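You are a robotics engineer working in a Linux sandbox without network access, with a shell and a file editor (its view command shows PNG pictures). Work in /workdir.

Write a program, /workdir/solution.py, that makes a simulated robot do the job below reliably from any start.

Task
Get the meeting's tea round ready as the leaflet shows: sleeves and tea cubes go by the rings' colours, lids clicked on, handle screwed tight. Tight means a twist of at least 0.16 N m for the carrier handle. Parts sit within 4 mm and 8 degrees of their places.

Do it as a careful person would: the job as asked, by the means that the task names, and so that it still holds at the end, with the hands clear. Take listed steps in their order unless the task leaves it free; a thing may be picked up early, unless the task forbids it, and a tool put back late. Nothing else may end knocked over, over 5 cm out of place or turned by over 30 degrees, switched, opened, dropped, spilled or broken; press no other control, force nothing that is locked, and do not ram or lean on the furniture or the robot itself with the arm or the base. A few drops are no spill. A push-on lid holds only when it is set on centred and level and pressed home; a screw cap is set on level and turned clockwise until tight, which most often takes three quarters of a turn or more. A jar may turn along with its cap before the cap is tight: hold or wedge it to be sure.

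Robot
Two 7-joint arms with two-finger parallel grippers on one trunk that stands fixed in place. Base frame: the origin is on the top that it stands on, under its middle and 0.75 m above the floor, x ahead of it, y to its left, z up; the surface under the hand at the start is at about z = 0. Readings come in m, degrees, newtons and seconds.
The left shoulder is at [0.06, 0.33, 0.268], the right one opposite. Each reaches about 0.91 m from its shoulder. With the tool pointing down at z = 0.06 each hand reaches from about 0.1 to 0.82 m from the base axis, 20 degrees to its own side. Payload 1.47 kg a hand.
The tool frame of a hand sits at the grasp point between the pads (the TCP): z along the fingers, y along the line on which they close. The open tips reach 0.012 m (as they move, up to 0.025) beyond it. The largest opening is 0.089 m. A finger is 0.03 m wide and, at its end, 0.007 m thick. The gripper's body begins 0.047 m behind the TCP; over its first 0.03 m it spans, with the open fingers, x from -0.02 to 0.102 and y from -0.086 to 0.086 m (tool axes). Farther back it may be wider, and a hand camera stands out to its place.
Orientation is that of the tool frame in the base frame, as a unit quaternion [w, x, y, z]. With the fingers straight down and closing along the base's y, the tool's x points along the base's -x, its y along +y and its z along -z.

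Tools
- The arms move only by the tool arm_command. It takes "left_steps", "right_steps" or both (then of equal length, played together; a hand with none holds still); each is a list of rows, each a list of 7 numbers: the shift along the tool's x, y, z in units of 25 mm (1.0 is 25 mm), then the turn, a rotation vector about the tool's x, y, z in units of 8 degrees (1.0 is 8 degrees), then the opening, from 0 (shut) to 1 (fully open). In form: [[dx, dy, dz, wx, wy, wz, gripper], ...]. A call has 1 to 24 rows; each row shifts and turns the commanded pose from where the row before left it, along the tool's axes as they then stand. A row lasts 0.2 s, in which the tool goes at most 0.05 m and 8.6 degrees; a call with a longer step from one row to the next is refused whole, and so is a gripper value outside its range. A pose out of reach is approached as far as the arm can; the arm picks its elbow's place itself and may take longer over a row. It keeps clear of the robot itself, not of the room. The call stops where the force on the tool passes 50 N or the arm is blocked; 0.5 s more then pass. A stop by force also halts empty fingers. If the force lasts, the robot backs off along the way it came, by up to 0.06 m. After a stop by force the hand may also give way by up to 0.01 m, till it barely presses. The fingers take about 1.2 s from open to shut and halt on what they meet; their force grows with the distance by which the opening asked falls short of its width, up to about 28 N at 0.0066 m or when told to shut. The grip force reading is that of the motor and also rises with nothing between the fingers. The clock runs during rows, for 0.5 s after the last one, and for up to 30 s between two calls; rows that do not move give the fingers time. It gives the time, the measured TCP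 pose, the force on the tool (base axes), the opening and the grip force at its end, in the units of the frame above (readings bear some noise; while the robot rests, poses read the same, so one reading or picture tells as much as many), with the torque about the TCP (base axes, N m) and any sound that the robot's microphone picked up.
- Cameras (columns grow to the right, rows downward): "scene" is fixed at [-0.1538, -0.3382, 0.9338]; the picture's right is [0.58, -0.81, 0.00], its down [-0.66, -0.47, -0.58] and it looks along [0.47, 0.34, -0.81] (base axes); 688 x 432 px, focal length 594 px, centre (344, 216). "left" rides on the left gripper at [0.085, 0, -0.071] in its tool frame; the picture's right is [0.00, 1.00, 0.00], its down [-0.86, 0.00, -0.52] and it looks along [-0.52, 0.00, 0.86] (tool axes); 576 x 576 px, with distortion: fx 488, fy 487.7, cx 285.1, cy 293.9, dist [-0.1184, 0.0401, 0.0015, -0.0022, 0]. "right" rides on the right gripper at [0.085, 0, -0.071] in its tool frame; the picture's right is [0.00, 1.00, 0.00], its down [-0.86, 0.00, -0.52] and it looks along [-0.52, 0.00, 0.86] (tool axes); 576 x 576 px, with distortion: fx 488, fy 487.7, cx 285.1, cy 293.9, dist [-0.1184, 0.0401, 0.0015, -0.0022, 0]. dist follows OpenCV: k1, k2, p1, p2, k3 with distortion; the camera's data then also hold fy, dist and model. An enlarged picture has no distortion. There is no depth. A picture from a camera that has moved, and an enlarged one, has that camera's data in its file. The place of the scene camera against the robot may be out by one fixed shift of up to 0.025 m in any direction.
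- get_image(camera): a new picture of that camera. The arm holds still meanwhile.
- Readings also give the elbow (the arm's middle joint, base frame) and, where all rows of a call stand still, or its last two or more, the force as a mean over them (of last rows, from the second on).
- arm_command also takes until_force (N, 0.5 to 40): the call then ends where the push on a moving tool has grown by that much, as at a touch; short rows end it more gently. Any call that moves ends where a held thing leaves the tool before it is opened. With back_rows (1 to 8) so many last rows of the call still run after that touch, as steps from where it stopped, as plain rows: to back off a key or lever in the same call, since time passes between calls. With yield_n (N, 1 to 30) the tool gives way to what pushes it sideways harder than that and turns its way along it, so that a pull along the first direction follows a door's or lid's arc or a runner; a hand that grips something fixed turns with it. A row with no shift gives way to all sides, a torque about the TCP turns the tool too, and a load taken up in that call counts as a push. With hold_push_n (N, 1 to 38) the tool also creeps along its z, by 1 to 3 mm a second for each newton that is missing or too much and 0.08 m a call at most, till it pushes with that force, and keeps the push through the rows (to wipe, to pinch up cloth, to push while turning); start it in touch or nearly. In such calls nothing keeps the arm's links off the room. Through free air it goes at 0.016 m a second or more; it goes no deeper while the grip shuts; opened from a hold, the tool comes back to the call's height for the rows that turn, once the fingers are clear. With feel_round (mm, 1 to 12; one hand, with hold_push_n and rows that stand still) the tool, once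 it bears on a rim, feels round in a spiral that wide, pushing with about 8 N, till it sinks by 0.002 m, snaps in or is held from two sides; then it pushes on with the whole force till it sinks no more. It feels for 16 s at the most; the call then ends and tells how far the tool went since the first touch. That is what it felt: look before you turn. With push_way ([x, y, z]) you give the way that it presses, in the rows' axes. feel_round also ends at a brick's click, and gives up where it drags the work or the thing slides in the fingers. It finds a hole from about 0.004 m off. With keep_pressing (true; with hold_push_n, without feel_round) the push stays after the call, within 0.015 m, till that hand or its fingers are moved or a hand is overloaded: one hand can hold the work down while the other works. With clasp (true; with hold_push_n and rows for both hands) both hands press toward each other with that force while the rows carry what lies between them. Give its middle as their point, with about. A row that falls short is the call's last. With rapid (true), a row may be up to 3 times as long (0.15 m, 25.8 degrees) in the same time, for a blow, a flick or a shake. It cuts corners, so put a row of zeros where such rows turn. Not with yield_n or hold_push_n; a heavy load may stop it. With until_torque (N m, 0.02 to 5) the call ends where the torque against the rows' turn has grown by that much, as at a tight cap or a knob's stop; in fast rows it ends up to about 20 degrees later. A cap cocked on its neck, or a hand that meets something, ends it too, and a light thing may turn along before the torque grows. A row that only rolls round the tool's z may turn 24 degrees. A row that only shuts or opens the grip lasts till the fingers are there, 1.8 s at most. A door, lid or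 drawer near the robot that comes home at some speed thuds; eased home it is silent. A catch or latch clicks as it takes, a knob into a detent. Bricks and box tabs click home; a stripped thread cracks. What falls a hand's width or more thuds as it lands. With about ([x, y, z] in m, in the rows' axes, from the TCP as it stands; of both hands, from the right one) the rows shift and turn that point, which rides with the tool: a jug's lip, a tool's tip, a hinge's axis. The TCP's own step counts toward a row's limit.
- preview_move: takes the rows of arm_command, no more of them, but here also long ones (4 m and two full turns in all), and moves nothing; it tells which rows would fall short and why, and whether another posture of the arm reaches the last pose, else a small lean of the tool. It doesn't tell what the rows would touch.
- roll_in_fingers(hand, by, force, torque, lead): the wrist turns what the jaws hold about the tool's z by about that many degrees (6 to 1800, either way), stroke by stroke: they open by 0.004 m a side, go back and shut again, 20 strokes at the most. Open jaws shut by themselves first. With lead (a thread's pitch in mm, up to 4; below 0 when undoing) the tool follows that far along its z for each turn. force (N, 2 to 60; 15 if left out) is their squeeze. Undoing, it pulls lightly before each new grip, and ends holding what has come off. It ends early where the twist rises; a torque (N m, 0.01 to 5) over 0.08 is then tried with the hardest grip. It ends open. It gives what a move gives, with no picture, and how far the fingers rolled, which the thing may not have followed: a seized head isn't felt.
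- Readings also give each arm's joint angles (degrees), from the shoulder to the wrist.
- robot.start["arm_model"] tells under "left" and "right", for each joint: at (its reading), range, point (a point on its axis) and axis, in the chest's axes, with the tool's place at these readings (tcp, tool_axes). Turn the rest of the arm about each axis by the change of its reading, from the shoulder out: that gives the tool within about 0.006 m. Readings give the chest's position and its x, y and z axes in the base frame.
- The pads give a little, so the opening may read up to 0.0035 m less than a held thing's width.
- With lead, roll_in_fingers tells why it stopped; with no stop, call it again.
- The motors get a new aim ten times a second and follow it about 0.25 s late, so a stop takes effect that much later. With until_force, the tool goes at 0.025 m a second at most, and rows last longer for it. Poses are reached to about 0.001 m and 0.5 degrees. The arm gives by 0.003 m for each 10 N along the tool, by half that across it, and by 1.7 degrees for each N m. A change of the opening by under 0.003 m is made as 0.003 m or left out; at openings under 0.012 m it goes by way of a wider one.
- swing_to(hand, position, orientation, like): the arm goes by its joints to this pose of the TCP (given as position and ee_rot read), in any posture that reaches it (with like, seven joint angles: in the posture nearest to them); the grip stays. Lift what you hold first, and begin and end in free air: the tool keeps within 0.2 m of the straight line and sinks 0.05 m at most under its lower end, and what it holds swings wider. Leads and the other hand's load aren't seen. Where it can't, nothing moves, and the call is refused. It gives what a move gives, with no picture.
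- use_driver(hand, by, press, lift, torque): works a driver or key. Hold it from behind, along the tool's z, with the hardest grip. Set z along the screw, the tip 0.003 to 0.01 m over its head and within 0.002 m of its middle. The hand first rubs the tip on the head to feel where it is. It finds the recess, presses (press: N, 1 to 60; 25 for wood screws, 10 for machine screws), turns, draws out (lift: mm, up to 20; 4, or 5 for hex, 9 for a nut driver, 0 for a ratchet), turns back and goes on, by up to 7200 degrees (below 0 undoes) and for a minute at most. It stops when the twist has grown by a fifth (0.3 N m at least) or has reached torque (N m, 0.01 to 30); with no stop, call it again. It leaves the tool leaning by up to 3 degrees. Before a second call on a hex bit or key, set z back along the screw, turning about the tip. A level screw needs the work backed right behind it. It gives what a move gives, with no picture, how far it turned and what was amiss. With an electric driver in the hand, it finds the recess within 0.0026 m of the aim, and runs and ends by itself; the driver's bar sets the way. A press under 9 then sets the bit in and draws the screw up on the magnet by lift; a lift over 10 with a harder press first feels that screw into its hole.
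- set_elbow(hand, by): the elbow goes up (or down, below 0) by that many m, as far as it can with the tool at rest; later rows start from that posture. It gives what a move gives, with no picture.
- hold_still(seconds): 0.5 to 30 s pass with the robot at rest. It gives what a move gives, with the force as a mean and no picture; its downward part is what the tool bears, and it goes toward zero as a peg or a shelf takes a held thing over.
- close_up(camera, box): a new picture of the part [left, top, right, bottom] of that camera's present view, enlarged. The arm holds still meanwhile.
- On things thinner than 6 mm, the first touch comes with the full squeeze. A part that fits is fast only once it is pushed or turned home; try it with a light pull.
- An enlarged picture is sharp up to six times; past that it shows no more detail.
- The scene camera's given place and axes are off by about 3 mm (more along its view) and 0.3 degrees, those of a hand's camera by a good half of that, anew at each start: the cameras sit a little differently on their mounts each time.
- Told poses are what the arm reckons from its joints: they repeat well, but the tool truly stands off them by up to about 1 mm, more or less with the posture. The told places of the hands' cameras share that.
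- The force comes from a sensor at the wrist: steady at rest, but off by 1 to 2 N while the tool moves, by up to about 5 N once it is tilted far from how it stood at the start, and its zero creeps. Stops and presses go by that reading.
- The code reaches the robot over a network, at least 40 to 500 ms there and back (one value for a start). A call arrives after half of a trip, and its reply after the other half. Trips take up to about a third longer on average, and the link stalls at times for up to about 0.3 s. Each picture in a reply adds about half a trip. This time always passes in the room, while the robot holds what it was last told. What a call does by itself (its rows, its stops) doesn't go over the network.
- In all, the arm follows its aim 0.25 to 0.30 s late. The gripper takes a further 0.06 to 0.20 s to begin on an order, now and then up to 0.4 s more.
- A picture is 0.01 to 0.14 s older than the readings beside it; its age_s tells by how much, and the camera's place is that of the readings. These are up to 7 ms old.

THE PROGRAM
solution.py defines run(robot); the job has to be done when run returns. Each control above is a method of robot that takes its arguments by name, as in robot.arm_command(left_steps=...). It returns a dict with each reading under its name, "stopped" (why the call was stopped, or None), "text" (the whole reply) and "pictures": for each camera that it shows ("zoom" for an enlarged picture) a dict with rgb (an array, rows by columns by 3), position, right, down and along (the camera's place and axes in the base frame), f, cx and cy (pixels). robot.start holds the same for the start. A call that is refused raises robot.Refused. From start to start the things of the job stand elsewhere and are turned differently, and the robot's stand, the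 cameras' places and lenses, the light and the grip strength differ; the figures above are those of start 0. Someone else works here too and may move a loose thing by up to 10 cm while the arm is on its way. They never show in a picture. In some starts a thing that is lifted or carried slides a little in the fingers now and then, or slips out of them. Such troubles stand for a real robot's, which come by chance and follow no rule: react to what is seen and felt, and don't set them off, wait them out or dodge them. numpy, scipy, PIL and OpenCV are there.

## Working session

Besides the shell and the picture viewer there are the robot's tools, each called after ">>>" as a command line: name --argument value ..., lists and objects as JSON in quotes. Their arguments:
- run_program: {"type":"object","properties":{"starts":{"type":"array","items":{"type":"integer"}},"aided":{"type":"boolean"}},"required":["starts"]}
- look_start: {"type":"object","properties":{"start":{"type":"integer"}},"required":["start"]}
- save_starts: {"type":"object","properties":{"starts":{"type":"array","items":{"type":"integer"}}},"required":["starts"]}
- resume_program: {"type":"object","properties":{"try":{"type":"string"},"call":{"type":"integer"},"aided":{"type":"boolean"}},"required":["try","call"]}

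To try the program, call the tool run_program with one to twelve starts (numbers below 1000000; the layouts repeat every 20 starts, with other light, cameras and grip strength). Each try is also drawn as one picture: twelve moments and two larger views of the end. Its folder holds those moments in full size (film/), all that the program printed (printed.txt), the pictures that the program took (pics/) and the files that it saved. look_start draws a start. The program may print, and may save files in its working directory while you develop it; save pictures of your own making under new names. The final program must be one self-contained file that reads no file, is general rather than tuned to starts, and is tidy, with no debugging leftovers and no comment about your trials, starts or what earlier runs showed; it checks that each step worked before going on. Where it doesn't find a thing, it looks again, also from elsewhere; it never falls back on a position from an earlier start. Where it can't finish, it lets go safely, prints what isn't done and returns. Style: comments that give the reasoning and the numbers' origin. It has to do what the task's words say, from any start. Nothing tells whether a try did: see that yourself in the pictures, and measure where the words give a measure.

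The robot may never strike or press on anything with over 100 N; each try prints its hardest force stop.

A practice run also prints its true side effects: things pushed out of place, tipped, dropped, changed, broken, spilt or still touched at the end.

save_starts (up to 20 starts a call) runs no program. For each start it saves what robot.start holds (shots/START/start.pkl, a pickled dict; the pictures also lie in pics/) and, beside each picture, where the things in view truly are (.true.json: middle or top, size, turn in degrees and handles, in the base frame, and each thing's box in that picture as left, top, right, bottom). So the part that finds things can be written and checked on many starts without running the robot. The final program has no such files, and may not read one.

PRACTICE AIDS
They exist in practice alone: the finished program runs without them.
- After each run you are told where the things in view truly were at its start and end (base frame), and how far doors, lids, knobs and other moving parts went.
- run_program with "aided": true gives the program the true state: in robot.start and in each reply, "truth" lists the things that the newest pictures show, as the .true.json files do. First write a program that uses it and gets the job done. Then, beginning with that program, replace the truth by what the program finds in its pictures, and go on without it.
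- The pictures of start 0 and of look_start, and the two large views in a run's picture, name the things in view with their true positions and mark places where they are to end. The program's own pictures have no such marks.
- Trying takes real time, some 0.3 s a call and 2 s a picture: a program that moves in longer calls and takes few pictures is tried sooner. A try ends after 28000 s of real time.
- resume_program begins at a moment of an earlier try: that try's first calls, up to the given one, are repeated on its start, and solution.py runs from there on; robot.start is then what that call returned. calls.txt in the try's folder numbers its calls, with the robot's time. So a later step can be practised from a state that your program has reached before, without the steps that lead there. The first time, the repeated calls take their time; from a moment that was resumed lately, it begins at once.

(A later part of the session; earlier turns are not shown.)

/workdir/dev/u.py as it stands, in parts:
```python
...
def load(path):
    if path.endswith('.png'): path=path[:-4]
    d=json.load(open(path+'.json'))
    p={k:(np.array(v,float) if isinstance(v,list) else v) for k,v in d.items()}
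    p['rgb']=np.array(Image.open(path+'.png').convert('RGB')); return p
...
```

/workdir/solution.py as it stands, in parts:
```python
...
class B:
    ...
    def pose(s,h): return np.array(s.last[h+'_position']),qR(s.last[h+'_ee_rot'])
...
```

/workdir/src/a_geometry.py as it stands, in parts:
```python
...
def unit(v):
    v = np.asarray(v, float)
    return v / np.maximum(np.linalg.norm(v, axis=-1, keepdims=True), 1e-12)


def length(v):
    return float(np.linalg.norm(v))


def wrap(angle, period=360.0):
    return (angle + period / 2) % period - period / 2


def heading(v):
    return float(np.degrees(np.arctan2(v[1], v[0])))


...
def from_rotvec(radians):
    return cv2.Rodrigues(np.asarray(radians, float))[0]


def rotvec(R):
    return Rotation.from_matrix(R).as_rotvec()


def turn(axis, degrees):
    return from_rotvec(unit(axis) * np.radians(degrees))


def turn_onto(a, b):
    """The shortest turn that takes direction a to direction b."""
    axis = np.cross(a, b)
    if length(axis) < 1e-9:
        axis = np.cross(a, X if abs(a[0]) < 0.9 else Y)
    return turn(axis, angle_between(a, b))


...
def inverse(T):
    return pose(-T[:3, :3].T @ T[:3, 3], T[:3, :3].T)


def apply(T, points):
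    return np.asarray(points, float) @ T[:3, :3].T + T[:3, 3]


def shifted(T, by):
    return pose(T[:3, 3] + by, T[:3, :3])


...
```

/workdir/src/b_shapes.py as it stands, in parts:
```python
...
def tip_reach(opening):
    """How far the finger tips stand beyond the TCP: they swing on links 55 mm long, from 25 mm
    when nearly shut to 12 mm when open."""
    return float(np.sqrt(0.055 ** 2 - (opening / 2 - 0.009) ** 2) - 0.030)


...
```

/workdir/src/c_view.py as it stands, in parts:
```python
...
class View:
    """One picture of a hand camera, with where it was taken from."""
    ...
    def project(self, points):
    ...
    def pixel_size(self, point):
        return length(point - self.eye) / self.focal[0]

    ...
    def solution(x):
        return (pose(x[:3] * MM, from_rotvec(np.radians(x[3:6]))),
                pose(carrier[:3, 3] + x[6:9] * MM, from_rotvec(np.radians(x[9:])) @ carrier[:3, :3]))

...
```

```bash
cd /workdir; cat dev/base.py dev/v.py dev/u.py dev/d1.py; cat solution.py | tail -60
```

```text
import numpy as np, cv2, pickle, time
from scipy.spatial.transform import Rotation as Rot
def qR(q): return Rot.from_quat([q[1],q[2],q[3],q[0]]).as_matrix()
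def Rq(R):
    q=Rot.from_matrix(R).as_quat(); return [float(q[3]),float(q[0]),float(q[1]),float(q[2])]
def Rz(d): return Rot.from_euler('z',d,degrees=True).as_matrix()
def Ry(d): return Rot.from_euler('y',d,degrees=True).as_matrix()
def Rx(d): return Rot.from_euler('x',d,degrees=True).as_matrix()
DOWN=np.diag([-1.,1,-1])
class B:
    def __init__(s,robot):
        s.r=robot; s.last=robot.start; s.g={h:min(1,robot.start[h+'_width']/0.0888) for h in('left','right')}
    def pose(s,h): return np.array(s.last[h+'_position']),qR(s.last[h+'_ee_rot'])
    def rows(s,h,p,R,g,step=0.04,turn=8.0):
        p0,R0=s.pose(h); p=np.array(p,float)
        rv=Rot.from_matrix(R0.T@R).as_rotvec()
        n=int(max(1,np.ceil(np.linalg.norm(p-p0)/step),np.ceil(np.degrees(np.linalg.norm(rv))/turn)))
        out=[];Rc=R0
        for i in range(n):
            out.append([*map(float,Rc.T@(p-p0)/n/0.025),*map(float,np.degrees(rv)/n/8),float(g)])
            Rc=Rc@Rot.from_rotvec(rv/n).as_matrix()
        return out
    def go(s,h,p,R,g=None,step=0.04,turn=8.0,**k):
        if g is not None: s.g[h]=g
        rows=s.rows(h,p,R,s.g[h],step,turn)
        for i in range(0,len(rows),24):
            s.last=s.r.arm_command(**{h+'_steps':rows[i:i+24]},**k)
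            if s.last['stopped']: print('stopped',s.last['stopped']); break
        return s.last
CAM_T=np.array([0.085,0,-0.071]); CAM_ALONG=np.array([-0.517,0,0.856])
def proj(pic,P):
    P=np.atleast_2d(P)-pic['position']
    x=P@pic['right']/(P@pic['along']); y=P@pic['down']/(P@pic['along'])
    if 'dist' in pic:
        k1,k2,p1,p2,k3=pic['dist']; r2=x*x+y*y; q=1+k1*r2+k2*r2*r2+k3*r2**3
        x,y=x*q+2*p1*x*y+p2*(r2+2*x*x), y*q+p1*(r2+2*y*y)+2*p2*x*y
    return np.stack([pic['f']*x+pic['cx'],pic.get('fy',pic['f'])*y+pic['cy']],1)
def look_pose(target,R,dist):
    return np.array(target)-R@CAM_ALONG*dist-R@CAM_T
def save(name,pic):
    pickle.dump(pic,open(name+'.pkl','wb'))
def zoom_at(robot,h,P,half):
    pic=robot.get_image(camera=h)['pictures'][h]
    u,v=proj(pic,P)[0]; d=(np.array(P)-pic['position'])@pic['along']; w=half*pic['f']/d
    box=[int(max(0,u-w)),int(max(0,v-w)),int(min(576,u+w)),int(min(576,v+w))]
    return robot.close_up(camera=h,box=box)['pictures']['zoom']
def rodr(ax,a):
    x,y,z=ax; K=np.array([[0,-z,y],[z,0,-x],[-y,x,0]]); return np.eye(3)+np.sin(a)*K+(1-np.cos(a))*K@K
class Kin:
    def __init__(s,start,h):
        m=start['arm_model'][h]; c=np.array(start['chest position']); A=np.array(start['chest axes']).T
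        s.at=np.array(m['at']); s.lim=np.array(m['range']); s.pt=np.array(m['point'])@A.T+c
        s.ax=np.array(m['axis'])@A.T; s.ax/=np.linalg.norm(s.ax,axis=1)[:,None]
        s.p0=A@np.array(m['tcp'])+c; s.R0=Rot.from_matrix(A@np.array(m['tool_axes']).T).as_matrix()
    def fk(s,q):
        R=np.eye(3);t=np.zeros(3);P=[];X=[]
        for i in range(7):
            P.append(R@s.pt[i]+t);X.append(R@s.ax[i])
            Ri=rodr(s.ax[i],np.radians(q[i]-s.at[i])); t=t+R@(s.pt[i]-Ri@s.pt[i]); R=R@Ri
        return R@s.p0+t,R@s.R0,np.array(P),np.array(X)
    def ik(s,p,R,q,it=60,m=4):
        q=np.array(q,float)
        for _ in range(it):
            pp,RR,P,X=s.fk(q); e=np.r_[p-pp,0.25*Rot.from_matrix(R@RR.T).as_rotvec()]
            if np.linalg.norm(e)<2e-4: return q
            J=np.vstack([np.cross(X,pp-P).T,0.25*X.T])
            for k in range(3):
                d=np.degrees(J.T@np.linalg.solve(J@J.T+1e-4*np.eye(6),e)); d*=min(1,20/np.abs(d).max())
                bad=((q+d<s.lim[:,0]+m)&(q<=s.lim[:,0]+m+1e-6))|((q+d>s.lim[:,1]-m)&(q>=s.lim[:,1]-m-1e-6))
                if not bad.any(): break
                J[:,bad]=0
            q=np.clip(q+d,s.lim[:,0]+m,s.lim[:,1]-m)
        return None
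import sys,glob,pickle,json,time
import numpy as np,cv2
from PIL import Image
np.set_printoptions(precision=4,suppress=True,linewidth=170)
exec(''.join(open(f).read() for f in sorted(glob.glob('/workdir/src/[a-z]_*.py'))))
sys.path.insert(0,'/workdir/dev')
from u import load,show,gam
def toolpose(st,h):
    q=st[h+'_ee_rot']; return pose(st[h+'_position'],Rotation.from_quat([*q[1:],q[0]]).as_matrix())
CAMT=pose([0.085,0,-0.071],np.array([[0,1,0],[-0.856,0,-0.517],[-0.517,0,0.856]]).T)
def view_of(path,opening=0.0888,**k):
    p=load(path); T=pose(p['position'],np.array([p['right'],p['down'],p['along']]).T)
    return View(p,T@inverse(CAMT),opening,**k)
def truth(s): return json.load(open(f'/workdir/shots/{s%20}/pics/000_scene.true.json'))['things']
def true_carrier(s):
    c=[t for t in truth(s) if t['name']=='room card'][0]['centre']; return pose([c[0]+.16,c[1]-.05,.036])
SURV=[7,2,3,4,5,9,10,11,14,15,16,17,19]
def survey(s):
    log=pickle.load(open(glob.glob(f'/workdir/runs/00[78]_start{s}/views.pkl')[0],'rb'))
    V=[View(p,toolpose(st,h),st[h+'_width']) for h,p,st in log]
    return {'left':(V[:4],V[4:8]),'right':(V[8:12],V[12:])}
def draw(view,items,scale=1,g=1.5,others=(),crop=None):
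    im=cv2.resize(gam(np.clip(view.raw,0,255),g),None,fx=scale,fy=scale,interpolation=cv2.INTER_CUBIC)
    for it in items:
        shape,T=it[:2]
        P=apply(T,shape.edges(apply(inverse(T),view.eye))[0]); P=P[view.sees(P,others)]
        for u in (view.project(P)+.5)*scale-.5: cv2.circle(im,(int(round(u[0]*16)),int(round(u[1]*16))),14,it[2] if len(it)>2 else (255,0,255),-1,cv2.LINE_AA,4)
    if crop is not None:
        c=view.project(crop[0]); r=crop[1]/view.pixel_size(crop[0])*scale
        im=cv2.getRectSubPix(im,(int(2*r),int(2*r)),tuple(map(float,c*scale)))
    return im
import json,numpy as np,cv2,sys,glob,pickle,os
from PIL import Image
sys.path.insert(0,'/workdir/dev')
from base import *
np.set_printoptions(precision=4,suppress=True,linewidth=170)
def load(path):
    if path.endswith('.png'): path=path[:-4]
    d=json.load(open(path+'.json'))
    p={k:(np.array(v,float) if isinstance(v,list) else v) for k,v in d.items()}
    p['rgb']=np.array(Image.open(path+'.png').convert('RGB')); return p
def ray(pic,u,v):
    x=(u-pic['cx'])/pic['f']; y=(v-pic['cy'])/pic.get('fy',pic['f'])
    if 'dist' in pic:
        x,y=cv2.undistortPoints(np.array([[[x,y]]],float),np.eye(3),np.array(pic['dist']))[0,0]
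    d=pic['along']+x*pic['right']+y*pic['down']; return d/np.linalg.norm(d)
def atz(pic,u,v,z):
    d=ray(pic,u,v); return pic['position']+d*(z-pic['position'][2])/d[2]
def tri(obs):
    A=np.zeros((3,3));b=np.zeros(3)
    for pic,u,v in obs:
        d=ray(pic,u,v);M=np.eye(3)-np.outer(d,d);A+=M;b+=M@pic['position']
    return np.linalg.solve(A,b)
def gam(im,g=1.6): return (255*(im/255.)**(1/g)).astype('uint8')
def show(ims,cols=None,size=None,name='/workdir/dev/v.png'):
    if size: ims=[cv2.resize(i,None,fx=size/max(i.shape[:2]),fy=size/max(i.shape[:2]),interpolation=cv2.INTER_AREA if size<max(i.shape[:2]) else cv2.INTER_CUBIC) for i in ims]
    ims=[np.dstack([i]*3) if i.ndim==2 else i for i in ims]
    H=max(i.shape[0] for i in ims);W=max(i.shape[1] for i in ims);cols=cols or len(ims)
    ims=[np.pad(i,((0,H-i.shape[0]),(0,W-i.shape[1]),(0,0))) for i in ims]
    while len(ims)%cols: ims.append(np.zeros_like(ims[0]))
    Image.fromarray(np.vstack([np.hstack(ims[i:i+cols]) for i in range(0,len(ims),cols)])).save(name)
from v import *
M=pickle.load(open('/workdir/dev/mounts.pkl','rb'))
NAME={'sleeve':'sleeve','cup':'small tea cup','cube':'cube','lid':'lid','card':'card','handle':'handle'}
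def world(s):
    S=survey(s); C=find_carrier(S['left'][0][3]); err=np.round((C-true_carrier(s))[:3,3]*1000),round(heading(C[:3,0]),1)
    vs=[]
    for h in S:
        g=white_balance(S[h][1],C)
        for v in S[h][0]+S[h][1]: v.adjust(M[s,h],g)
        vs+=S[h][0]
    C=true_carrier(s)
    def allowed(p):
        l=apply(inverse(C),p); return p[0]>0.03 and l[0]<0.22 and not (l[0]>0.14 and abs(l[1])<0.2) and CARRIER.BODY.distance(l*[1,1,0])>0.005
    others=[(CARRIER,C)]; things=[]
    for kind,colour,n in [('cup',None,4)]+[('sleeve',c,1) for c in RING_COLOURS]+[('handle',None,1),('card','orange',1)]+[('cube',c,1) for c in RING_COLOURS]+[('lid',None,4)]:
        f=search(vs,kind,colour,others,allowed)
        for i,t in enumerate(f): t.extra=i>=n
        things+=f; others+=[(t.shape,t.T) for t in f[:n]]
        if len(f)<n: print('   MISSING',kind,colour,len(f))
    return vs,things,err,[ring_colour(S['left'][1],C,w)[0] for w in CARRIER.WELLS]
if __name__=='__main__':
  for s in map(int,sys.argv[1:]) if sys.argv[1:] else SURV:
    t0=time.time(); vs,things,err,rc=world(s); o=[]
    for t in things:
        c=[(length(np.array(u['centre'])-t.middle),u) for u in truth(s) if NAME[t.kind] in u['name'] and (t.colour not in RING_COLOURS or t.colour in u['name'])]
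        d,u=min(c,key=lambda a:a[0]) if c else (9,None)
        ti=tilt(t.T) if t.kind!='cube' else np.degrees(np.arccos(np.abs(t.T[2,:3]).max()))
        bad=t.extra or d>0.0025 or t.score<0.6 or abs(ti-u['tilt']%90)>4
        if bad: o.append(f"{'X' if t.extra else ''}{t.name} {t.score:.2f} "+(f"d{d*1000:.1f} t{ti:.0f}/{u['tilt']}" if d<.02 else f"@{np.round(t.middle*1000).astype(int).tolist()} t{ti:.0f}"))
    print(s,'%.0fs'%(time.time()-t0),*err,''.join(rc),'|',' | '.join(o),flush=True)
    pickle.dump(pic,open(name+'.pkl','wb'))
def zoom_at(robot,h,P,half):
    pic=robot.get_image(camera=h)['pictures'][h]
    u,v=proj(pic,P)[0]; d=(np.array(P)-pic['position'])@pic['along']; w=half*pic['f']/d
    box=[int(max(0,u-w)),int(max(0,v-w)),int(min(576,u+w)),int(min(576,v+w))]
    return robot.close_up(camera=h,box=box)['pictures']['zoom']
def rodr(ax,a):
    x,y,z=ax; K=np.array([[0,-z,y],[z,0,-x],[-y,x,0]]); return np.eye(3)+np.sin(a)*K+(1-np.cos(a))*K@K
class Kin:
    def __init__(s,start,h):
        m=start['arm_model'][h]; c=np.array(start['chest position']); A=np.array(start['chest axes']).T
        s.at=np.array(m['at']); s.lim=np.array(m['range']); s.pt=np.array(m['point'])@A.T+c
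        s.ax=np.array(m['axis'])@A.T; s.ax/=np.linalg.norm(s.ax,axis=1)[:,None]
        s.p0=A@np.array(m['tcp'])+c; s.R0=Rot.from_matrix(A@np.array(m['tool_axes']).T).as_matrix()
    def fk(s,q):
        R=np.eye(3);t=np.zeros(3);P=[];X=[]
        for i in range(7):
            P.append(R@s.pt[i]+t);X.append(R@s.ax[i])
            Ri=rodr(s.ax[i],np.radians(q[i]-s.at[i])); t=t+R@(s.pt[i]-Ri@s.pt[i]); R=R@Ri
        return R@s.p0+t,R@s.R0,np.array(P),np.array(X)
    def ik(s,p,R,q,it=60,m=4):
        q=np.array(q,float)
        for _ in range(it):
            pp,RR,P,X=s.fk(q); e=np.r_[p-pp,0.25*Rot.from_matrix(R@RR.T).as_rotvec()]
            if np.linalg.norm(e)<2e-4: return q
            J=np.vstack([np.cross(X,pp-P).T,0.25*X.T])
            for k in range(3):
                d=np.degrees(J.T@np.linalg.solve(J@J.T+1e-4*np.eye(6),e)); d*=min(1,20/np.abs(d).max())
                bad=((q+d<s.lim[:,0]+m)&(q<=s.lim[:,0]+m+1e-6))|((q+d>s.lim[:,1]-m)&(q>=s.lim[:,1]-m-1e-6))
                if not bad.any(): break
                J[:,bad]=0
            q=np.clip(q+d,s.lim[:,0]+m,s.lim[:,1]-m)
        return None
D0=np.diag([1.,-1,-1])
def TR(yaw,pitch=0): return Rz(yaw)@D0@Ry(pitch)
def run(robot):
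    b=B(robot); K={h:Kin(robot.start,h) for h in('left','right')}; log=[]
    def swing(h,p,R):
        s=1 if h=='left' else -1
        az=np.degrees(np.arctan2(p[1]-0.33*s,p[0]-0.06)); psi=(np.degrees(np.arctan2(R[1,0],R[0,0]))-az+180)%360-180
        q=K[h].ik(np.array(p),R,[-s*az,0,0,120,0,60,s*psi])
        try: b.last=robot.swing_to(hand=h,position=list(map(float,p)),orientation=Rq(R),**({'like':list(map(float,q))} if q is not None else {})); return True
        except robot.Refused as e: print('refused',h,np.round(p,2))
    def views(h,name,P,half,ways,d=0.29):
        for yaw,pitch in ways:
            R=TR(yaw,pitch); p=look_pose(P,R,d)
            if p[2]<0.19: p=look_pose(P,R,d+(0.19-p[2])/-(R@CAM_ALONG)[2])
            if swing(h,p,R):
                st=robot.hold_still(seconds=0.5); log.append((name,h,zoom_at(robot,h,P,half),{k:v for k,v in st.items() if k!='truth'}))
    swing('right',[0.25,-0.58,0.32],TR(-20))
    views('left','lid',[.357,.4,.016],0.045,[(-90,31),(-90,-20),(0,-15),(90,-20)])
    views('left','cup',[.452,.305,.04],0.05,[(-90,31),(-90,-20),(90,-20),(130,-10)])
    views('left','sleeve',[.452,.21,.022],0.045,[(-90,31),(-90,-15),(130,-10)])
    views('left','slot',[.2815,.05,.045],0.045,[(-90,31),(-90,0),(90,0),(0,0)])
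    views('left','stud',[.382,.05,.042],0.025,[(-90,31),(-90,-20),(90,-20)])
    views('left','card',[.222,.1,.03],0.045,[(-90,31),(0,-15),(90,-10),(40,-15)])
    views('left','well',[.334,.098,.025],0.04,[(-90,31),(90,0)])
    swing('left',[0.25,0.58,0.32],TR(20))
    views('right','handle',[.222,0,.07],0.07,[(90,31),(-90,-25),(0,-25),(-50,-25)],0.33)
    pickle.dump(log,open('zooms.pkl','wb'))
```

```bash
cd /workdir; python3 -c "
import json
for s in (0,6):
    d=json.load(open(f'shots/{s}/pics/000_scene.true.json'))
    print({k:v for k,v in d.items() if k!='things'})
    for t in d['things']: print({k:v for k,v in t.items() if k!='box'})
"; ls runs/009_start7 runs/009_start7/pics | head -30; cat runs/009_start7/calls.txt | head
```

```text
{'time_s': 0.0}
{'name': 'green cup sleeve', 'centre': [0.357, 0.21, 0.022], 'size': [0.06, 0.06, 0.028], 'yaw': -90.0, 'tilt': 0, 'foot_top_z': [0.008, 0.036]}
{'name': 'small tea cup', 'centre': [0.452, 0.305, 0.038], 'size': [0.062, 0.062, 0.06], 'yaw': -90.0, 'tilt': 0, 'foot_top_z': [0.008, 0.068]}
{'name': 'green tea cube', 'centre': [0.288, -0.171, 0.02], 'size': [0.024, 0.024, 0.024], 'yaw': 130.0, 'tilt': 0, 'foot_top_z': [0.008, 0.032]}
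{'name': 'red cup sleeve', 'centre': [0.452, -0.11, 0.022], 'size': [0.06, 0.06, 0.028], 'yaw': -90.0, 'tilt': 0, 'foot_top_z': [0.008, 0.036]}
{'name': 'small tea cup', 'centre': [0.237, -0.317, 0.038], 'size': [0.062, 0.062, 0.06], 'yaw': 61.0, 'tilt': 0, 'foot_top_z': [0.008, 0.068]}
{'name': 'red tea cube', 'centre': [0.21, 0.183, 0.02], 'size': [0.024, 0.024, 0.024], 'yaw': -133.0, 'tilt': 0, 'foot_top_z': [0.008, 0.032]}
{'name': 'yellow cup sleeve', 'centre': [0.357, -0.11, 0.022], 'size': [0.06, 0.06, 0.028], 'yaw': -90.0, 'tilt': 0, 'foot_top_z': [0.008, 0.036]}
{'name': 'small tea cup', 'centre': [0.357, 0.305, 0.038], 'size': [0.062, 0.062, 0.06], 'yaw': -90.0, 'tilt': 0, 'foot_top_z': [0.008, 0.068]}
{'name': 'yellow tea cube', 'centre': [0.247, 0.338, 0.02], 'size': [0.024, 0.024, 0.024], 'yaw': 25.0, 'tilt': 0, 'foot_top_z': [0.008, 0.032]}
{'name': 'blue cup sleeve', 'centre': [0.452, 0.21, 0.022], 'size': [0.06, 0.06, 0.028], 'yaw': -90.0, 'tilt': 0, 'foot_top_z': [0.008, 0.036]}
{'name': 'small tea cup', 'centre': [0.439, -0.192, 0.038], 'size': [0.062, 0.062, 0.06], 'yaw': 75.0, 'tilt': 0, 'foot_top_z': [0.008, 0.068]}
{'name': 'blue tea cube', 'centre': [0.229, -0.119, 0.02], 'size': [0.024, 0.024, 0.024], 'yaw': 124.0, 'tilt': 0, 'foot_top_z': [0.008, 0.032]}
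{'name': 'room card', 'centre': [0.222, 0.1, 0.031], 'size': [0.056, 0.004, 0.046], 'yaw': -90.0, 'tilt': 0, 'foot_top_z': [0.008, 0.054]}
{'name': 'cup lid', 'centre': [0.452, 0.4, 0.017], 'size': [0.067, 0.067, 0.017], 'yaw': -90.0, 'tilt': 0, 'foot_top_z': [0.008, 0.025]}
{'name': 'cup lid', 'centre': [0.482, -0.305, 0.017], 'size': [0.067, 0.067, 0.017], 'yaw': 180.0, 'tilt': 0, 'foot_top_z': [0.008, 0.025]}
{'name': 'cup lid', 'centre': [0.345, 0.388, 0.017], 'size': [0.067, 0.067, 0.017], 'yaw': -179.0, 'tilt': 0, 'foot_top_z': [0.008, 0.025]}
{'time_s': 0.0}
{'name': 'green cup sleeve', 'centre': [0.287, 0.166, 0.022], 'size': [0.06, 0.06, 0.028], 'yaw': -74.0, 'tilt': 0, 'foot_top_z': [0.008, 0.036]}
{'name': 'small tea cup', 'centre': [0.427, 0.27, 0.038], 'size': [0.062, 0.062, 0.06], 'yaw': -162.0, 'tilt': 0, 'foot_top_z': [0.008, 0.068]}
{'name': 'green tea cube', 'centre': [0.149, -0.188, 0.02], 'size': [0.024, 0.024, 0.024], 'yaw': -96.0, 'tilt': 0, 'foot_top_z': [0.008, 0.032]}
{'name': 'red cup sleeve', 'centre': [0.393, -0.161, 0.022], 'size': [0.06, 0.06, 0.028], 'yaw': 28.0, 'tilt': 0, 'foot_top_z': [0.008, 0.036]}
{'name': 'small tea cup', 'centre': [0.402, -0.255, 0.038], 'size': [0.062, 0.062, 0.06], 'yaw': -90.0, 'tilt': 0, 'foot_top_z': [0.008, 0.068]}
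{'name': 'red tea cube', 'centre': [0.143, 0.184, 0.02], 'size': [0.024, 0.024, 0.024], 'yaw': -106.0, 'tilt': 0, 'foot_top_z': [0.008, 0.032]}
{'name': 'yellow cup sleeve', 'centre': [0.307, -0.16, 0.022], 'size': [0.06, 0.06, 0.028], 'yaw': -90.0, 'tilt': 0, 'foot_top_z': [0.008, 0.036]}
{'name': 'small tea cup', 'centre': [0.194, 0.335, 0.038], 'size': [0.062, 0.062, 0.06], 'yaw': 22.0, 'tilt': 0, 'foot_top_z': [0.008, 0.068]}
{'name': 'yellow tea cube', 'centre': [0.163, 0.254, 0.02], 'size': [0.024, 0.024, 0.024], 'yaw': -135.0, 'tilt': 0, 'foot_top_z': [0.008, 0.032]}
{'name': 'blue cup sleeve', 'centre': [0.402, 0.16, 0.022], 'size': [0.06, 0.06, 0.028], 'yaw': -90.0, 'tilt': 0, 'foot_top_z': [0.008, 0.036]}
{'name': 'small tea cup', 'centre': [0.202, -0.332, 0.038], 'size': [0.062, 0.062, 0.06], 'yaw': -95.0, 'tilt': 0, 'foot_top_z': [0.008, 0.068]}
{'name': 'blue tea cube', 'centre': [0.166, -0.146, 0.02], 'size': [0.024, 0.024, 0.024], 'yaw': 139.0, 'tilt': 0, 'foot_top_z': [0.008, 0.032]}
{'name': 'room card', 'centre': [0.172, 0.05, 0.031], 'size': [0.056, 0.004, 0.046], 'yaw': -90.0, 'tilt': 0, 'foot_top_z': [0.008, 0.054]}
{'name': 'cup lid', 'centre': [0.403, 0.376, 0.017], 'size': [0.067, 0.067, 0.017], 'yaw': -179.0, 'tilt': 0, 'foot_top_z': [0.008, 0.025]}
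{'name': 'cup lid', 'centre': [0.389, -0.389, 0.017], 'size': [0.067, 0.067, 0.017], 'yaw': -15.0, 'tilt': 0, 'foot_top_z': [0.008, 0.025]}
{'name': 'cup lid', 'centre': [0.31, 0.274, 0.017], 'size': [0.067, 0.067, 0.017], 'yaw': 149.0, 'tilt': 0, 'foot_top_z': [0.008, 0.025]}
runs/009_start7:
calls.txt
film
film.png
pics
printed.txt
solution.py
zooms.pkl

runs/009_start7/pics:
000_left.json
000_left.png
000_right.json
000_right.png
000_scene.json
000_scene.png
005_left.json
005_left.png
006_zoom.json
006_zoom.png
010_left.json
010_left.png
011_zoom.json
011_zoom.png
015_left.json
015_left.png
016_zoom.json
016_zoom.png
019_left.json
019_left.png
1 3.4 s swing_to
2 6.1 s swing_to
3 7.5 s hold_still
4 8.0 s get_image
5 8.7 s close_up
6 11.7 s swing_to
7 13.1 s hold_still
8 13.5 s get_image
9 14.2 s close_up
10 16.6 s swing_to
```

View /workdir/start0/pics/000_scene.png

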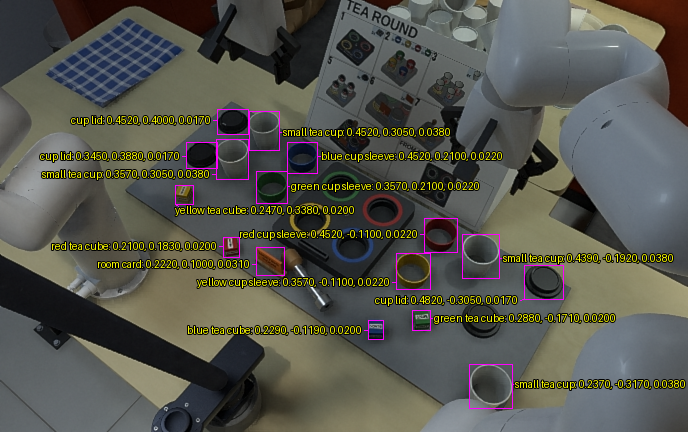

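```bash
cd /workdir; cat > src/e_hand.py <<'EOF'
# --------------------------------------------------------------------------------------- a hand

FULL_OPENING = 0.0888
DOWN = np.diag([1.0, -1.0, -1.0])       # the tool with its fingers down and its camera toward +x
CAMERA = np.array([85, 0, -71]) * MM    # in the tool frame; it looks 31 degrees toward the fingers


def pointing(yaw, pitch=0.0):
    """The tool's axes with the camera on the side `yaw` and the fingers pitched toward that side."""
    return turn(Z, yaw) @ DOWN @ turn(Y, pitch)


class Hand:
    """One arm with its gripper and camera. `T`, `opening` and the rest are the latest readings."""

    def __init__(self, robot, side):
        self.robot, self.side, self.sign = robot, side, 1 if side == "left" else -1
        model = robot.start["arm_model"][side]
        chest = pose(robot.start["chest position"], np.array(robot.start["chest axes"]).T)
        self.rest_angles, self.ranges = np.array(model["at"]), np.array(model["range"])
        self.points, self.axes = apply(chest, model["point"]), unit(np.array(model["axis"]) @ chest[:3, :3].T)
        self.rest = chest @ pose(model["tcp"], Rotation.from_matrix(np.array(model["tool_axes"]).T).as_matrix())
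        self.base = self.points[0] * (1, 1, 0)
        self.mount, self.gains = np.eye(4), np.ones(3)
        self.note(robot.start)
        self.asked = self.opening

    def note(self, reply):
        w, *xyz = reply[f"{self.side}_ee_rot"]
        self.T = pose(reply[f"{self.side}_position"], Rotation.from_quat([*xyz, w]).as_matrix())
        self.opening = reply[f"{self.side}_width"]
        self.force = np.array(reply[f"{self.side}_force"])
        self.joints = np.array(reply[f"{self.side}_joint angles"])
        return reply

    # Kinematics

    def forward(self, joints):
        """The tool's pose, and a point on each joint's axis with that axis."""
        moved, points, axes = np.eye(4), [], []
        for point, axis, angle in zip(self.points, self.axes, np.radians(joints - self.rest_angles)):
            points.append(apply(moved, point))
            axes.append(moved[:3, :3] @ axis)
            R = from_rotvec(axis * angle)
            moved = moved @ pose(point - R @ point, R)
        return moved @ self.rest, np.array(points), np.array(axes)

    def roll(self, T):
        """Which side the camera is on, counted from straight away from the arm's base. The last
        joint ends just short of +-180 degrees of it."""
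        upright = turn_onto(T[:3, 2], -Z) @ T[:3, 0]
        return wrap(heading(upright) - heading(T[:3, 3] - self.base))

    def posture(self, T, spare=4.0):
        """Joint angles, elbow up, that put the tool at T with degrees to spare; None if none do."""
        joints = np.array([-self.sign * heading(T[:3, 3] - self.base), 0, 0, 120, 0, 60, self.sign * self.roll(T)])
        low, high = self.ranges[:, 0] + spare, self.ranges[:, 1] - spare
        for _ in range(30):
            now, points, axes = self.forward(joints)
            # A quarter of a metre, about the hand's length, weighs turns against shifts.
            error = np.r_[T[:3, 3] - now[:3, 3], 0.25 * cv2.Rodrigues(T[:3, :3] @ now[:3, :3].T)[0][:, 0]]
            if length(error) < 1 * MM:
                return joints
            J = np.vstack([np.cross(axes, now[:3, 3] - points).T, 0.25 * axes.T])
            for _ in range(2):
                step = np.degrees(J.T @ np.linalg.solve(J @ J.T + 1e-4 * np.eye(6), error))
                J[:, ((joints <= low) & (step < 0)) | ((joints >= high) & (step > 0))] = 0
            joints = np.clip(joints + step * min(1, 25 / max(np.abs(step).max(), 1e-9)), low, high)
        return None

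    def way(self, start, goal, pace=0.04):
        """Poses from start to goal, each a row apart: straight, but bent round the arm's own base,
        and rolling the way that keeps the last joint in its range."""
        ends = start, goal
        leans = [rotvec(turn_onto(-Z, T[:3, 2])) for T in ends]
        rolls = [self.roll(T) for T in ends]
        nearest = min(0.24, *(length((T[:3, 3] - self.base)[:2]) for T in ends))

        def at(share):
            p = start[:3, 3] + share * (goal[:3, 3] - start[:3, 3]) - self.base
            p[:2] *= max(1, nearest / length(p[:2]))
            yaw = heading(p) + rolls[0] + share * (rolls[1] - rolls[0])
            return pose(self.base + p, from_rotvec(leans[0] + share * (leans[1] - leans[0])) @ pointing(yaw))

        count = 1
        while True:
            poses = [at(k / count) for k in range(count + 1)]
            steps = [inverse(a) @ b for a, b in zip(poses, poses[1:])]
            longest = max(max(length(s[:3, 3]) / pace, np.degrees(length(rotvec(s[:3, :3]))) / 8) for s in steps)
            if longest <= 1:
                return poses[1:]
            count = max(count + 1, int(count * longest))

    # Moves

    def rows(self, poses):
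        steps = [inverse(a) @ b for a, b in zip([self.T] + poses, poses)]
        return [[*map(float, step[:3, 3] / (25 * MM)), *map(float, np.degrees(rotvec(step[:3, :3])) / 8),
                 float(np.clip(self.asked / FULL_OPENING, 0, 1))] for step in steps]

    def command(self, rows, **options):
        for first in range(0, len(rows), 24):
            reply = self.note(self.robot.arm_command(**{f"{self.side}_steps": rows[first:first + 24]}, **options))
            if reply["stopped"]:
                break
        return reply

    def move(self, *goals, pace=0.04, **options):
        """Go through the goals. Two still rows at the end let the arm settle for its readings."""
        poses = []
        for start, goal in zip((self.T,) + goals, goals):
            poses += self.way(start, goal, pace)
        return self.command(self.rows(poses + 2 * [goals[-1]]), **options)

    def press(self, force, rows=10, **options):
        return self.command(self.rows(rows * [self.T]), hold_push_n=force, **options)

    def set_opening(self, opening):
        self.asked = opening
        return self.command(self.rows(3 * [self.T]))

    def rest_a_moment(self):
        return self.note(self.robot.hold_still(seconds=0.5))

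    def swing(self, T):
        x, y, z, w = map(float, Rotation.from_matrix(T[:3, :3]).as_quat())
        joints = self.posture(T)
        like = {} if joints is None else {"like": joints.tolist()}
        self.note(self.robot.swing_to(hand=self.side, position=T[:3, 3].tolist(), orientation=[w, x, y, z], **like))
        return self.rest_a_moment()

    def look(self):
        picture = self.robot.get_image(camera=self.side)["pictures"][self.side]
        return View(picture, self.T, self.opening, self.mount, self.gains)


EOF
cat > dev/build.sh <<'EOF'
#!/bin/bash
# dev/build.sh [extra files...]  -> solution.py
cd /workdir; cat src/[a-z]_*.py "$@" > solution.py; python3 -c "import ast;ast.parse(open('/workdir/solution.py').read())"; wc -l solution.py
EOF
chmod +x dev/build.sh
cat > dev/x0.py <<'EOF'

# ---- dev helpers
import pickle, time
LOG=[]
def P(*a): print(*a,flush=True)
def mm(v): return np.round(np.asarray(v)*1000,1).tolist()
def rep(tag,h,r):
    extra={k:v for k,v in r.items() if not k.startswith(('left_','right_','chest')) and k not in('text','pictures','truth','clock','stopped')}
    P(f"{tag}: t{r['clock']:.0f} p{mm(h.T[:3,3])} tip{(h.T[2,3]+h.T[2,2]*tip_reach(h.opening))*1000:.1f} w{h.opening*1000:.1f} gf{r[h.side+'_gripper_force']} F{np.round(h.force,1).tolist()} M{r[h.side+'_moment']} stop={r['stopped']} {extra if extra else ''}")
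def snap(tag,h,near=None,rad=0.06):
    r=h.robot.get_image(camera=h.side); pic=r['pictures'][h.side]
    LOG.append((tag,h.side,pic,h.T.copy(),h.opening,r.get('truth'))); pickle.dump(LOG,open('log.pkl','wb'))
    if near is not None:
        for t in r.get('truth') or []:
            if length((np.array(t['centre'])-near)[:2])<rad: P('    ',tag,t['name'],mm(t['centre']),'yaw',t['yaw'],'tilt',t['tilt'])
    return View(pic,h.T,h.opening)
def zoom(tag,h,point,half):
    pic=h.robot.get_image(camera=h.side)['pictures'][h.side]; v=View(pic,h.T,h.opening)
    u=v.project(np.array(point,float)); w=half/v.pixel_size(np.array(point))
    z=h.robot.close_up(camera=h.side,box=[int(max(0,u[0]-w)),int(max(0,u[1]-w)),int(min(576,u[0]+w)),int(min(576,u[1]+w))])['pictures']['zoom']
    LOG.append((tag,h.side,z,h.T.copy(),h.opening,None)); pickle.dump(LOG,open('log.pkl','wb'))
def at(xy,tip,w,yaw): return pose([xy[0],xy[1],tip+tip_reach(w)],pointing(yaw))
EOF
cat > dev/x1.py <<'EOF'
def run(robot):
    t0=time.time()
    L,R=Hand(robot,'left'),Hand(robot,'right')
    well=np.array([0.43,0.098,0])
    # right hand watches from the side
    Rw=pointing(-60,-28); look=Rw@np.array([-0.517,0,0.856])
    R.swing(pose(well+[0,0,0.07]-0.40*look-Rw@CAMERA,Rw)); P('watch',mm(R.T[:3,3]))
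    L.swing(at((0.357,0.21),0.14,0.06,20))
    def pick(name,xy,tip,w,yaw,squeeze,clear=0.016):
        L.asked=min(FULL_OPENING,w+clear)
        L.move(at(xy,0.11,w,yaw)); snap(name+' hover',L,np.r_[xy,0],0.03)
        L.move(at(xy,tip+0.02,w,yaw))
        rep(name+' down',L,L.move(at(xy,tip,w,yaw),until_force=4)); snap(name+' at',L)
        for s in squeeze: rep(f'{name} ask {s*1000:.0f}',L,L.set_opening(s))
        rep(name+' lift',L,L.move(at(xy,0.11,w,yaw))); snap(name+' lifted',L,np.r_[xy,0],0.03)
    def release(name,w,yaw):
        zoom(name+' side',R,well+[0,0,0.07],0.07)
        rep(name+' open',L,L.set_opening(w)); snap(name+' released',L,well)
        L.move(shifted(L.T,Z*0.08)); snap(name+' after',L,well)
    # sleeve
    pick('sleeve',(0.357,0.21),0.021,0.06,20,[0.062,0.058,0.055,0.052])
    L.move(at(well,0.11,0.06,20),at(well,0.06,0.06,20)); snap('sleeve over',L,well)
    r=L.move(at(well,0.035,0.06,20),until_force=3,pace=0.003); rep('sleeve touch',L,r); P(r['text'])
    rep('rest',L,L.rest_a_moment()); rep('still',L,L.move(L.T))
    release('sleeve',0.072,20)
    # cup
    pick('cup',(0.357,0.305),0.057,0.062,0,[0.064,0.060,0.057,0.054])
    L.move(at(well,0.13,0.062,20),at(well,0.085,0.062,20)); snap('cup over',L,well)
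    rep('cup touch',L,L.move(at(well,0.055,0.062,20),until_force=3,pace=0.003))
    release('cup',0.074,20)
    # cube
    pick('cube',(0.21,0.183),0.026,0.024,-43,[0.026,0.022,0.019])
    L.move(at(well,0.11,0.024,0),at(well,0.075,0.024,0)); snap('cube over',L,well)
    rep('cube touch',L,L.move(at(well,0.030,0.024,0),until_force=2,pace=0.002)); snap('cube touch',L,well); zoom('cube deep',R,well+[0,0,0.07],0.05)
    rep('cube up',L,L.move(shifted(L.T,Z*0.008)))
    release('cube',0.027,0)
    # lid
    pick('lid',(0.345,0.388),0.016,0.053,10,[0.055,0.051,0.048,0.045])
    L.move(at(well,0.11,0.053,20),at(well,0.095,0.053,20)); snap('lid over',L,well)
    rep('lid touch',L,L.move(at(well,0.070,0.053,20),until_force=3,pace=0.002)); snap('lid touch',L,well);zoom('lid touch',R,well+[0,0,0.07],0.05)
    for f in (6,12,18,25,32):
        r=L.press(f); rep(f'lid press {f}',L,r)
        if 'click' in r['text']: P(r['text']); break
    release('lid',0.066,20)
    P('real',time.time()-t0)
EOF
dev/build.sh dev/x0.py dev/x1.py
```

```text
887 solution.py
```

>>> run_program --starts '[0]' --aided true

```text
start 0: the program ran to its end; ended at 130 s after 97 calls; force stops 0; side effects: tr sleeve green broken; picture: runs/010_start0/film.png
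truly, at the start (base frame, m): green cup sleeve middle [0.357, 0.21, 0.022], turned -90.0 degrees; small tea cup middle [0.452, 0.305, 0.038], turned -90.0 degrees; green tea cube middle [0.288, -0.171, 0.02], turned 130.0 degrees; red cup sleeve middle [0.452, -0.11, 0.022], turned -90.0 degrees; small tea cup middle [0.237, -0.317, 0.038], turned 61.0 degrees; red tea cube middle [0.21, 0.183, 0.02], turned -133.0 degrees; yellow cup sleeve middle [0.357, -0.11, 0.022], turned -90.0 degrees; small tea cup middle [0.357, 0.305, 0.038], turned -90.0 degrees; yellow tea cube middle [0.247, 0.338, 0.02], turned 25.0 degrees; blue cup sleeve middle [0.452, 0.21, 0.022], turned -90.0 degrees; small tea cup middle [0.439, -0.192, 0.038], turned 75.0 degrees; blue tea cube middle [0.229, -0.119, 0.02], turned 124.0 degrees; room card middle [0.222, 0.1, 0.031], turned -90.0 degrees; cup lid middle [0.452, 0.4, 0.017], turned -90.0 degrees; cup lid middle [0.482, -0.305, 0.017], turned 180.0 degrees; cup lid middle [0.345, 0.388, 0.017], turned -179.0 degrees
truly, at the end (base frame, m): green cup sleeve middle [0.384, 0.199, 0.033], turned -152.0 degrees; small tea cup middle [0.452, 0.305, 0.038], turned -90.0 degrees; green tea cube middle [0.288, -0.171, 0.02], turned 130.0 degrees; red cup sleeve middle [0.452, -0.11, 0.022], turned -90.0 degrees; yellow cup sleeve middle [0.357, -0.11, 0.022], turned -90.0 degrees; small tea cup middle [0.386, 0.202, 0.036], turned -24.0 degrees; yellow tea cube middle [0.247, 0.338, 0.02], turned 25.0 degrees; blue cup sleeve middle [0.453, 0.211, 0.022], turned -91.0 degrees; small tea cup middle [0.439, -0.192, 0.038], turned 75.0 degrees; blue tea cube middle [0.229, -0.119, 0.02], turned 124.0 degrees; room card middle [0.222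, 0.1, 0.031], turned -90.0 degrees; cup lid middle [0.452, 0.4, 0.017], turned -90.0 degrees; cup lid middle [0.482, -0.305, 0.017], turned 180.0 degrees; cup lid middle [0.433, 0.096, 0.045], turned -169.0 degrees; carrier handle middle [0.231, 0.032, 0.023], turned 166.0 degrees; cup carrier middle [0.376, 0.05, 0.029], turned -90.0 degrees
urn about the tool's z of": [220.0, -180.0]}
lid ask 55: t97 p[345.4, 387.7, 38.5] tip16.7 w54.8 gf0.0 F[-0.3, -0.1, -0.1] M[0.03, -0.04, 0.0] stop=None {"left joints allow a turn about the tool's z of": [220.0, -180.0]}
lid ask 51: t98 p[345.4, 387.7, 38.5] tip16.1 w51.6 gf1.6 F[-0.4, 0.0, 0.1] M[0.02, -0.06, 0.0] stop=None {"left joints allow a turn about the tool's z of": [220.0, -180.0]}
lid ask 48: t100 p[345.4, 387.7, 38.6] tip16.2 w51.6 gf15.1 F[-0.5, -0.1, 0.4] M[0.02, -0.07, 0.0] stop=None {"left joints allow a turn about the tool's z of": [220.0, -180.0]}
lid ask 45: t102 p[345.4, 387.7, 38.6] tip16.2 w51.6 gf22.2 F[-0.2, -0.1, 0.4] M[0.03, -0.02, -0.01] stop=None {"left joints allow a turn about the tool's z of": [220.0, -180.0]}
lid lift: t103 p[343.9, 387.6, 132.0] tip109.6 w51.6 gf21.6 F[-0.5, 0.0, 0.0] M[0.0, -0.07, -0.01] stop=None {"left joints allow a turn about the tool's z of": [220.0, -230.0]}
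     lid lifted cup lid [344.0, 388.0, 110.0] yaw -179.0 tilt 0
     lid over cup lid [431.0, 99.0, 96.0] yaw -169.0 tilt 0
lid touch: t110 p[430.1, 97.9, 91.8] tip69.4 w51.6 gf22.4 F[-0.1, -0.2, 0.0] M[0.03, -0.02, 0.0] stop=None {"left joints allow a turn about the tool's z of": [230.0, -120.0]}
     lid touch cup lid [430.0, 98.0, 70.0] yaw -169.0 tilt 0
lid press 6: t114 p[430.2, 97.8, 66.9] tip44.5 w51.6 gf21.6 F[-0.2, 0.2, 0.0] M[-0.03, -0.03, 0.0] stop=None {"left joints allow a turn about the tool's z of": [270.0, -120.0]}
lid press 12: t117 p[432.4, 96.9, 66.3] tip43.9 w51.6 gf22.5 F[-1.9, 2.0, 13.9] M[0.36, 0.18, 0.06] stop=None {"left joints allow a turn about the tool's z of": [270.0, -120.0]}
lid press 18: t120 p[432.7, 96.7, 66.2] tip43.8 w51.6 gf21.5 F[-4.0, 2.1, 19.0] M[0.17, 0.08, 0.1] stop=None {"left joints allow a turn about the tool's z of": [270.0, -120.0]}
lid press 25: t122 p[432.9, 96.6, 66.2] tip43.8 w51.6 gf22.4 F[-6.1, 3.4, 23.9] M[0.14, 0.18, -0.05] stop=None {"left joints allow a turn about the tool's z of": [270.0, -120.0]}
lid press 32: t125 p[433.0, 96.2, 65.2] tip42.9 w52.0 gf22.8 F[-9.2, 5.2, 32.1] M[0.26, 0.29, 0.01] stop=None {"left joints allow a turn about the tool's z of": [270.0, -130.0]}
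lid open: t128 p[433.0, 96.2, 65.2] tip45.7 w66.0 gf0.2 F[-0.2, -0.2, 0.1] M[0.03, -0.03, -0.01] stop=None {"left joints allow a turn about the tool's z of": [270.0, -120.0]}
     lid released cup lid [433.0, 96.0, 45.0] yaw -169.0 tilt 0
     lid after cup lid [433.0, 96.0, 45.0] yaw -169.0 tilt 0
real 261.7538697719574
```

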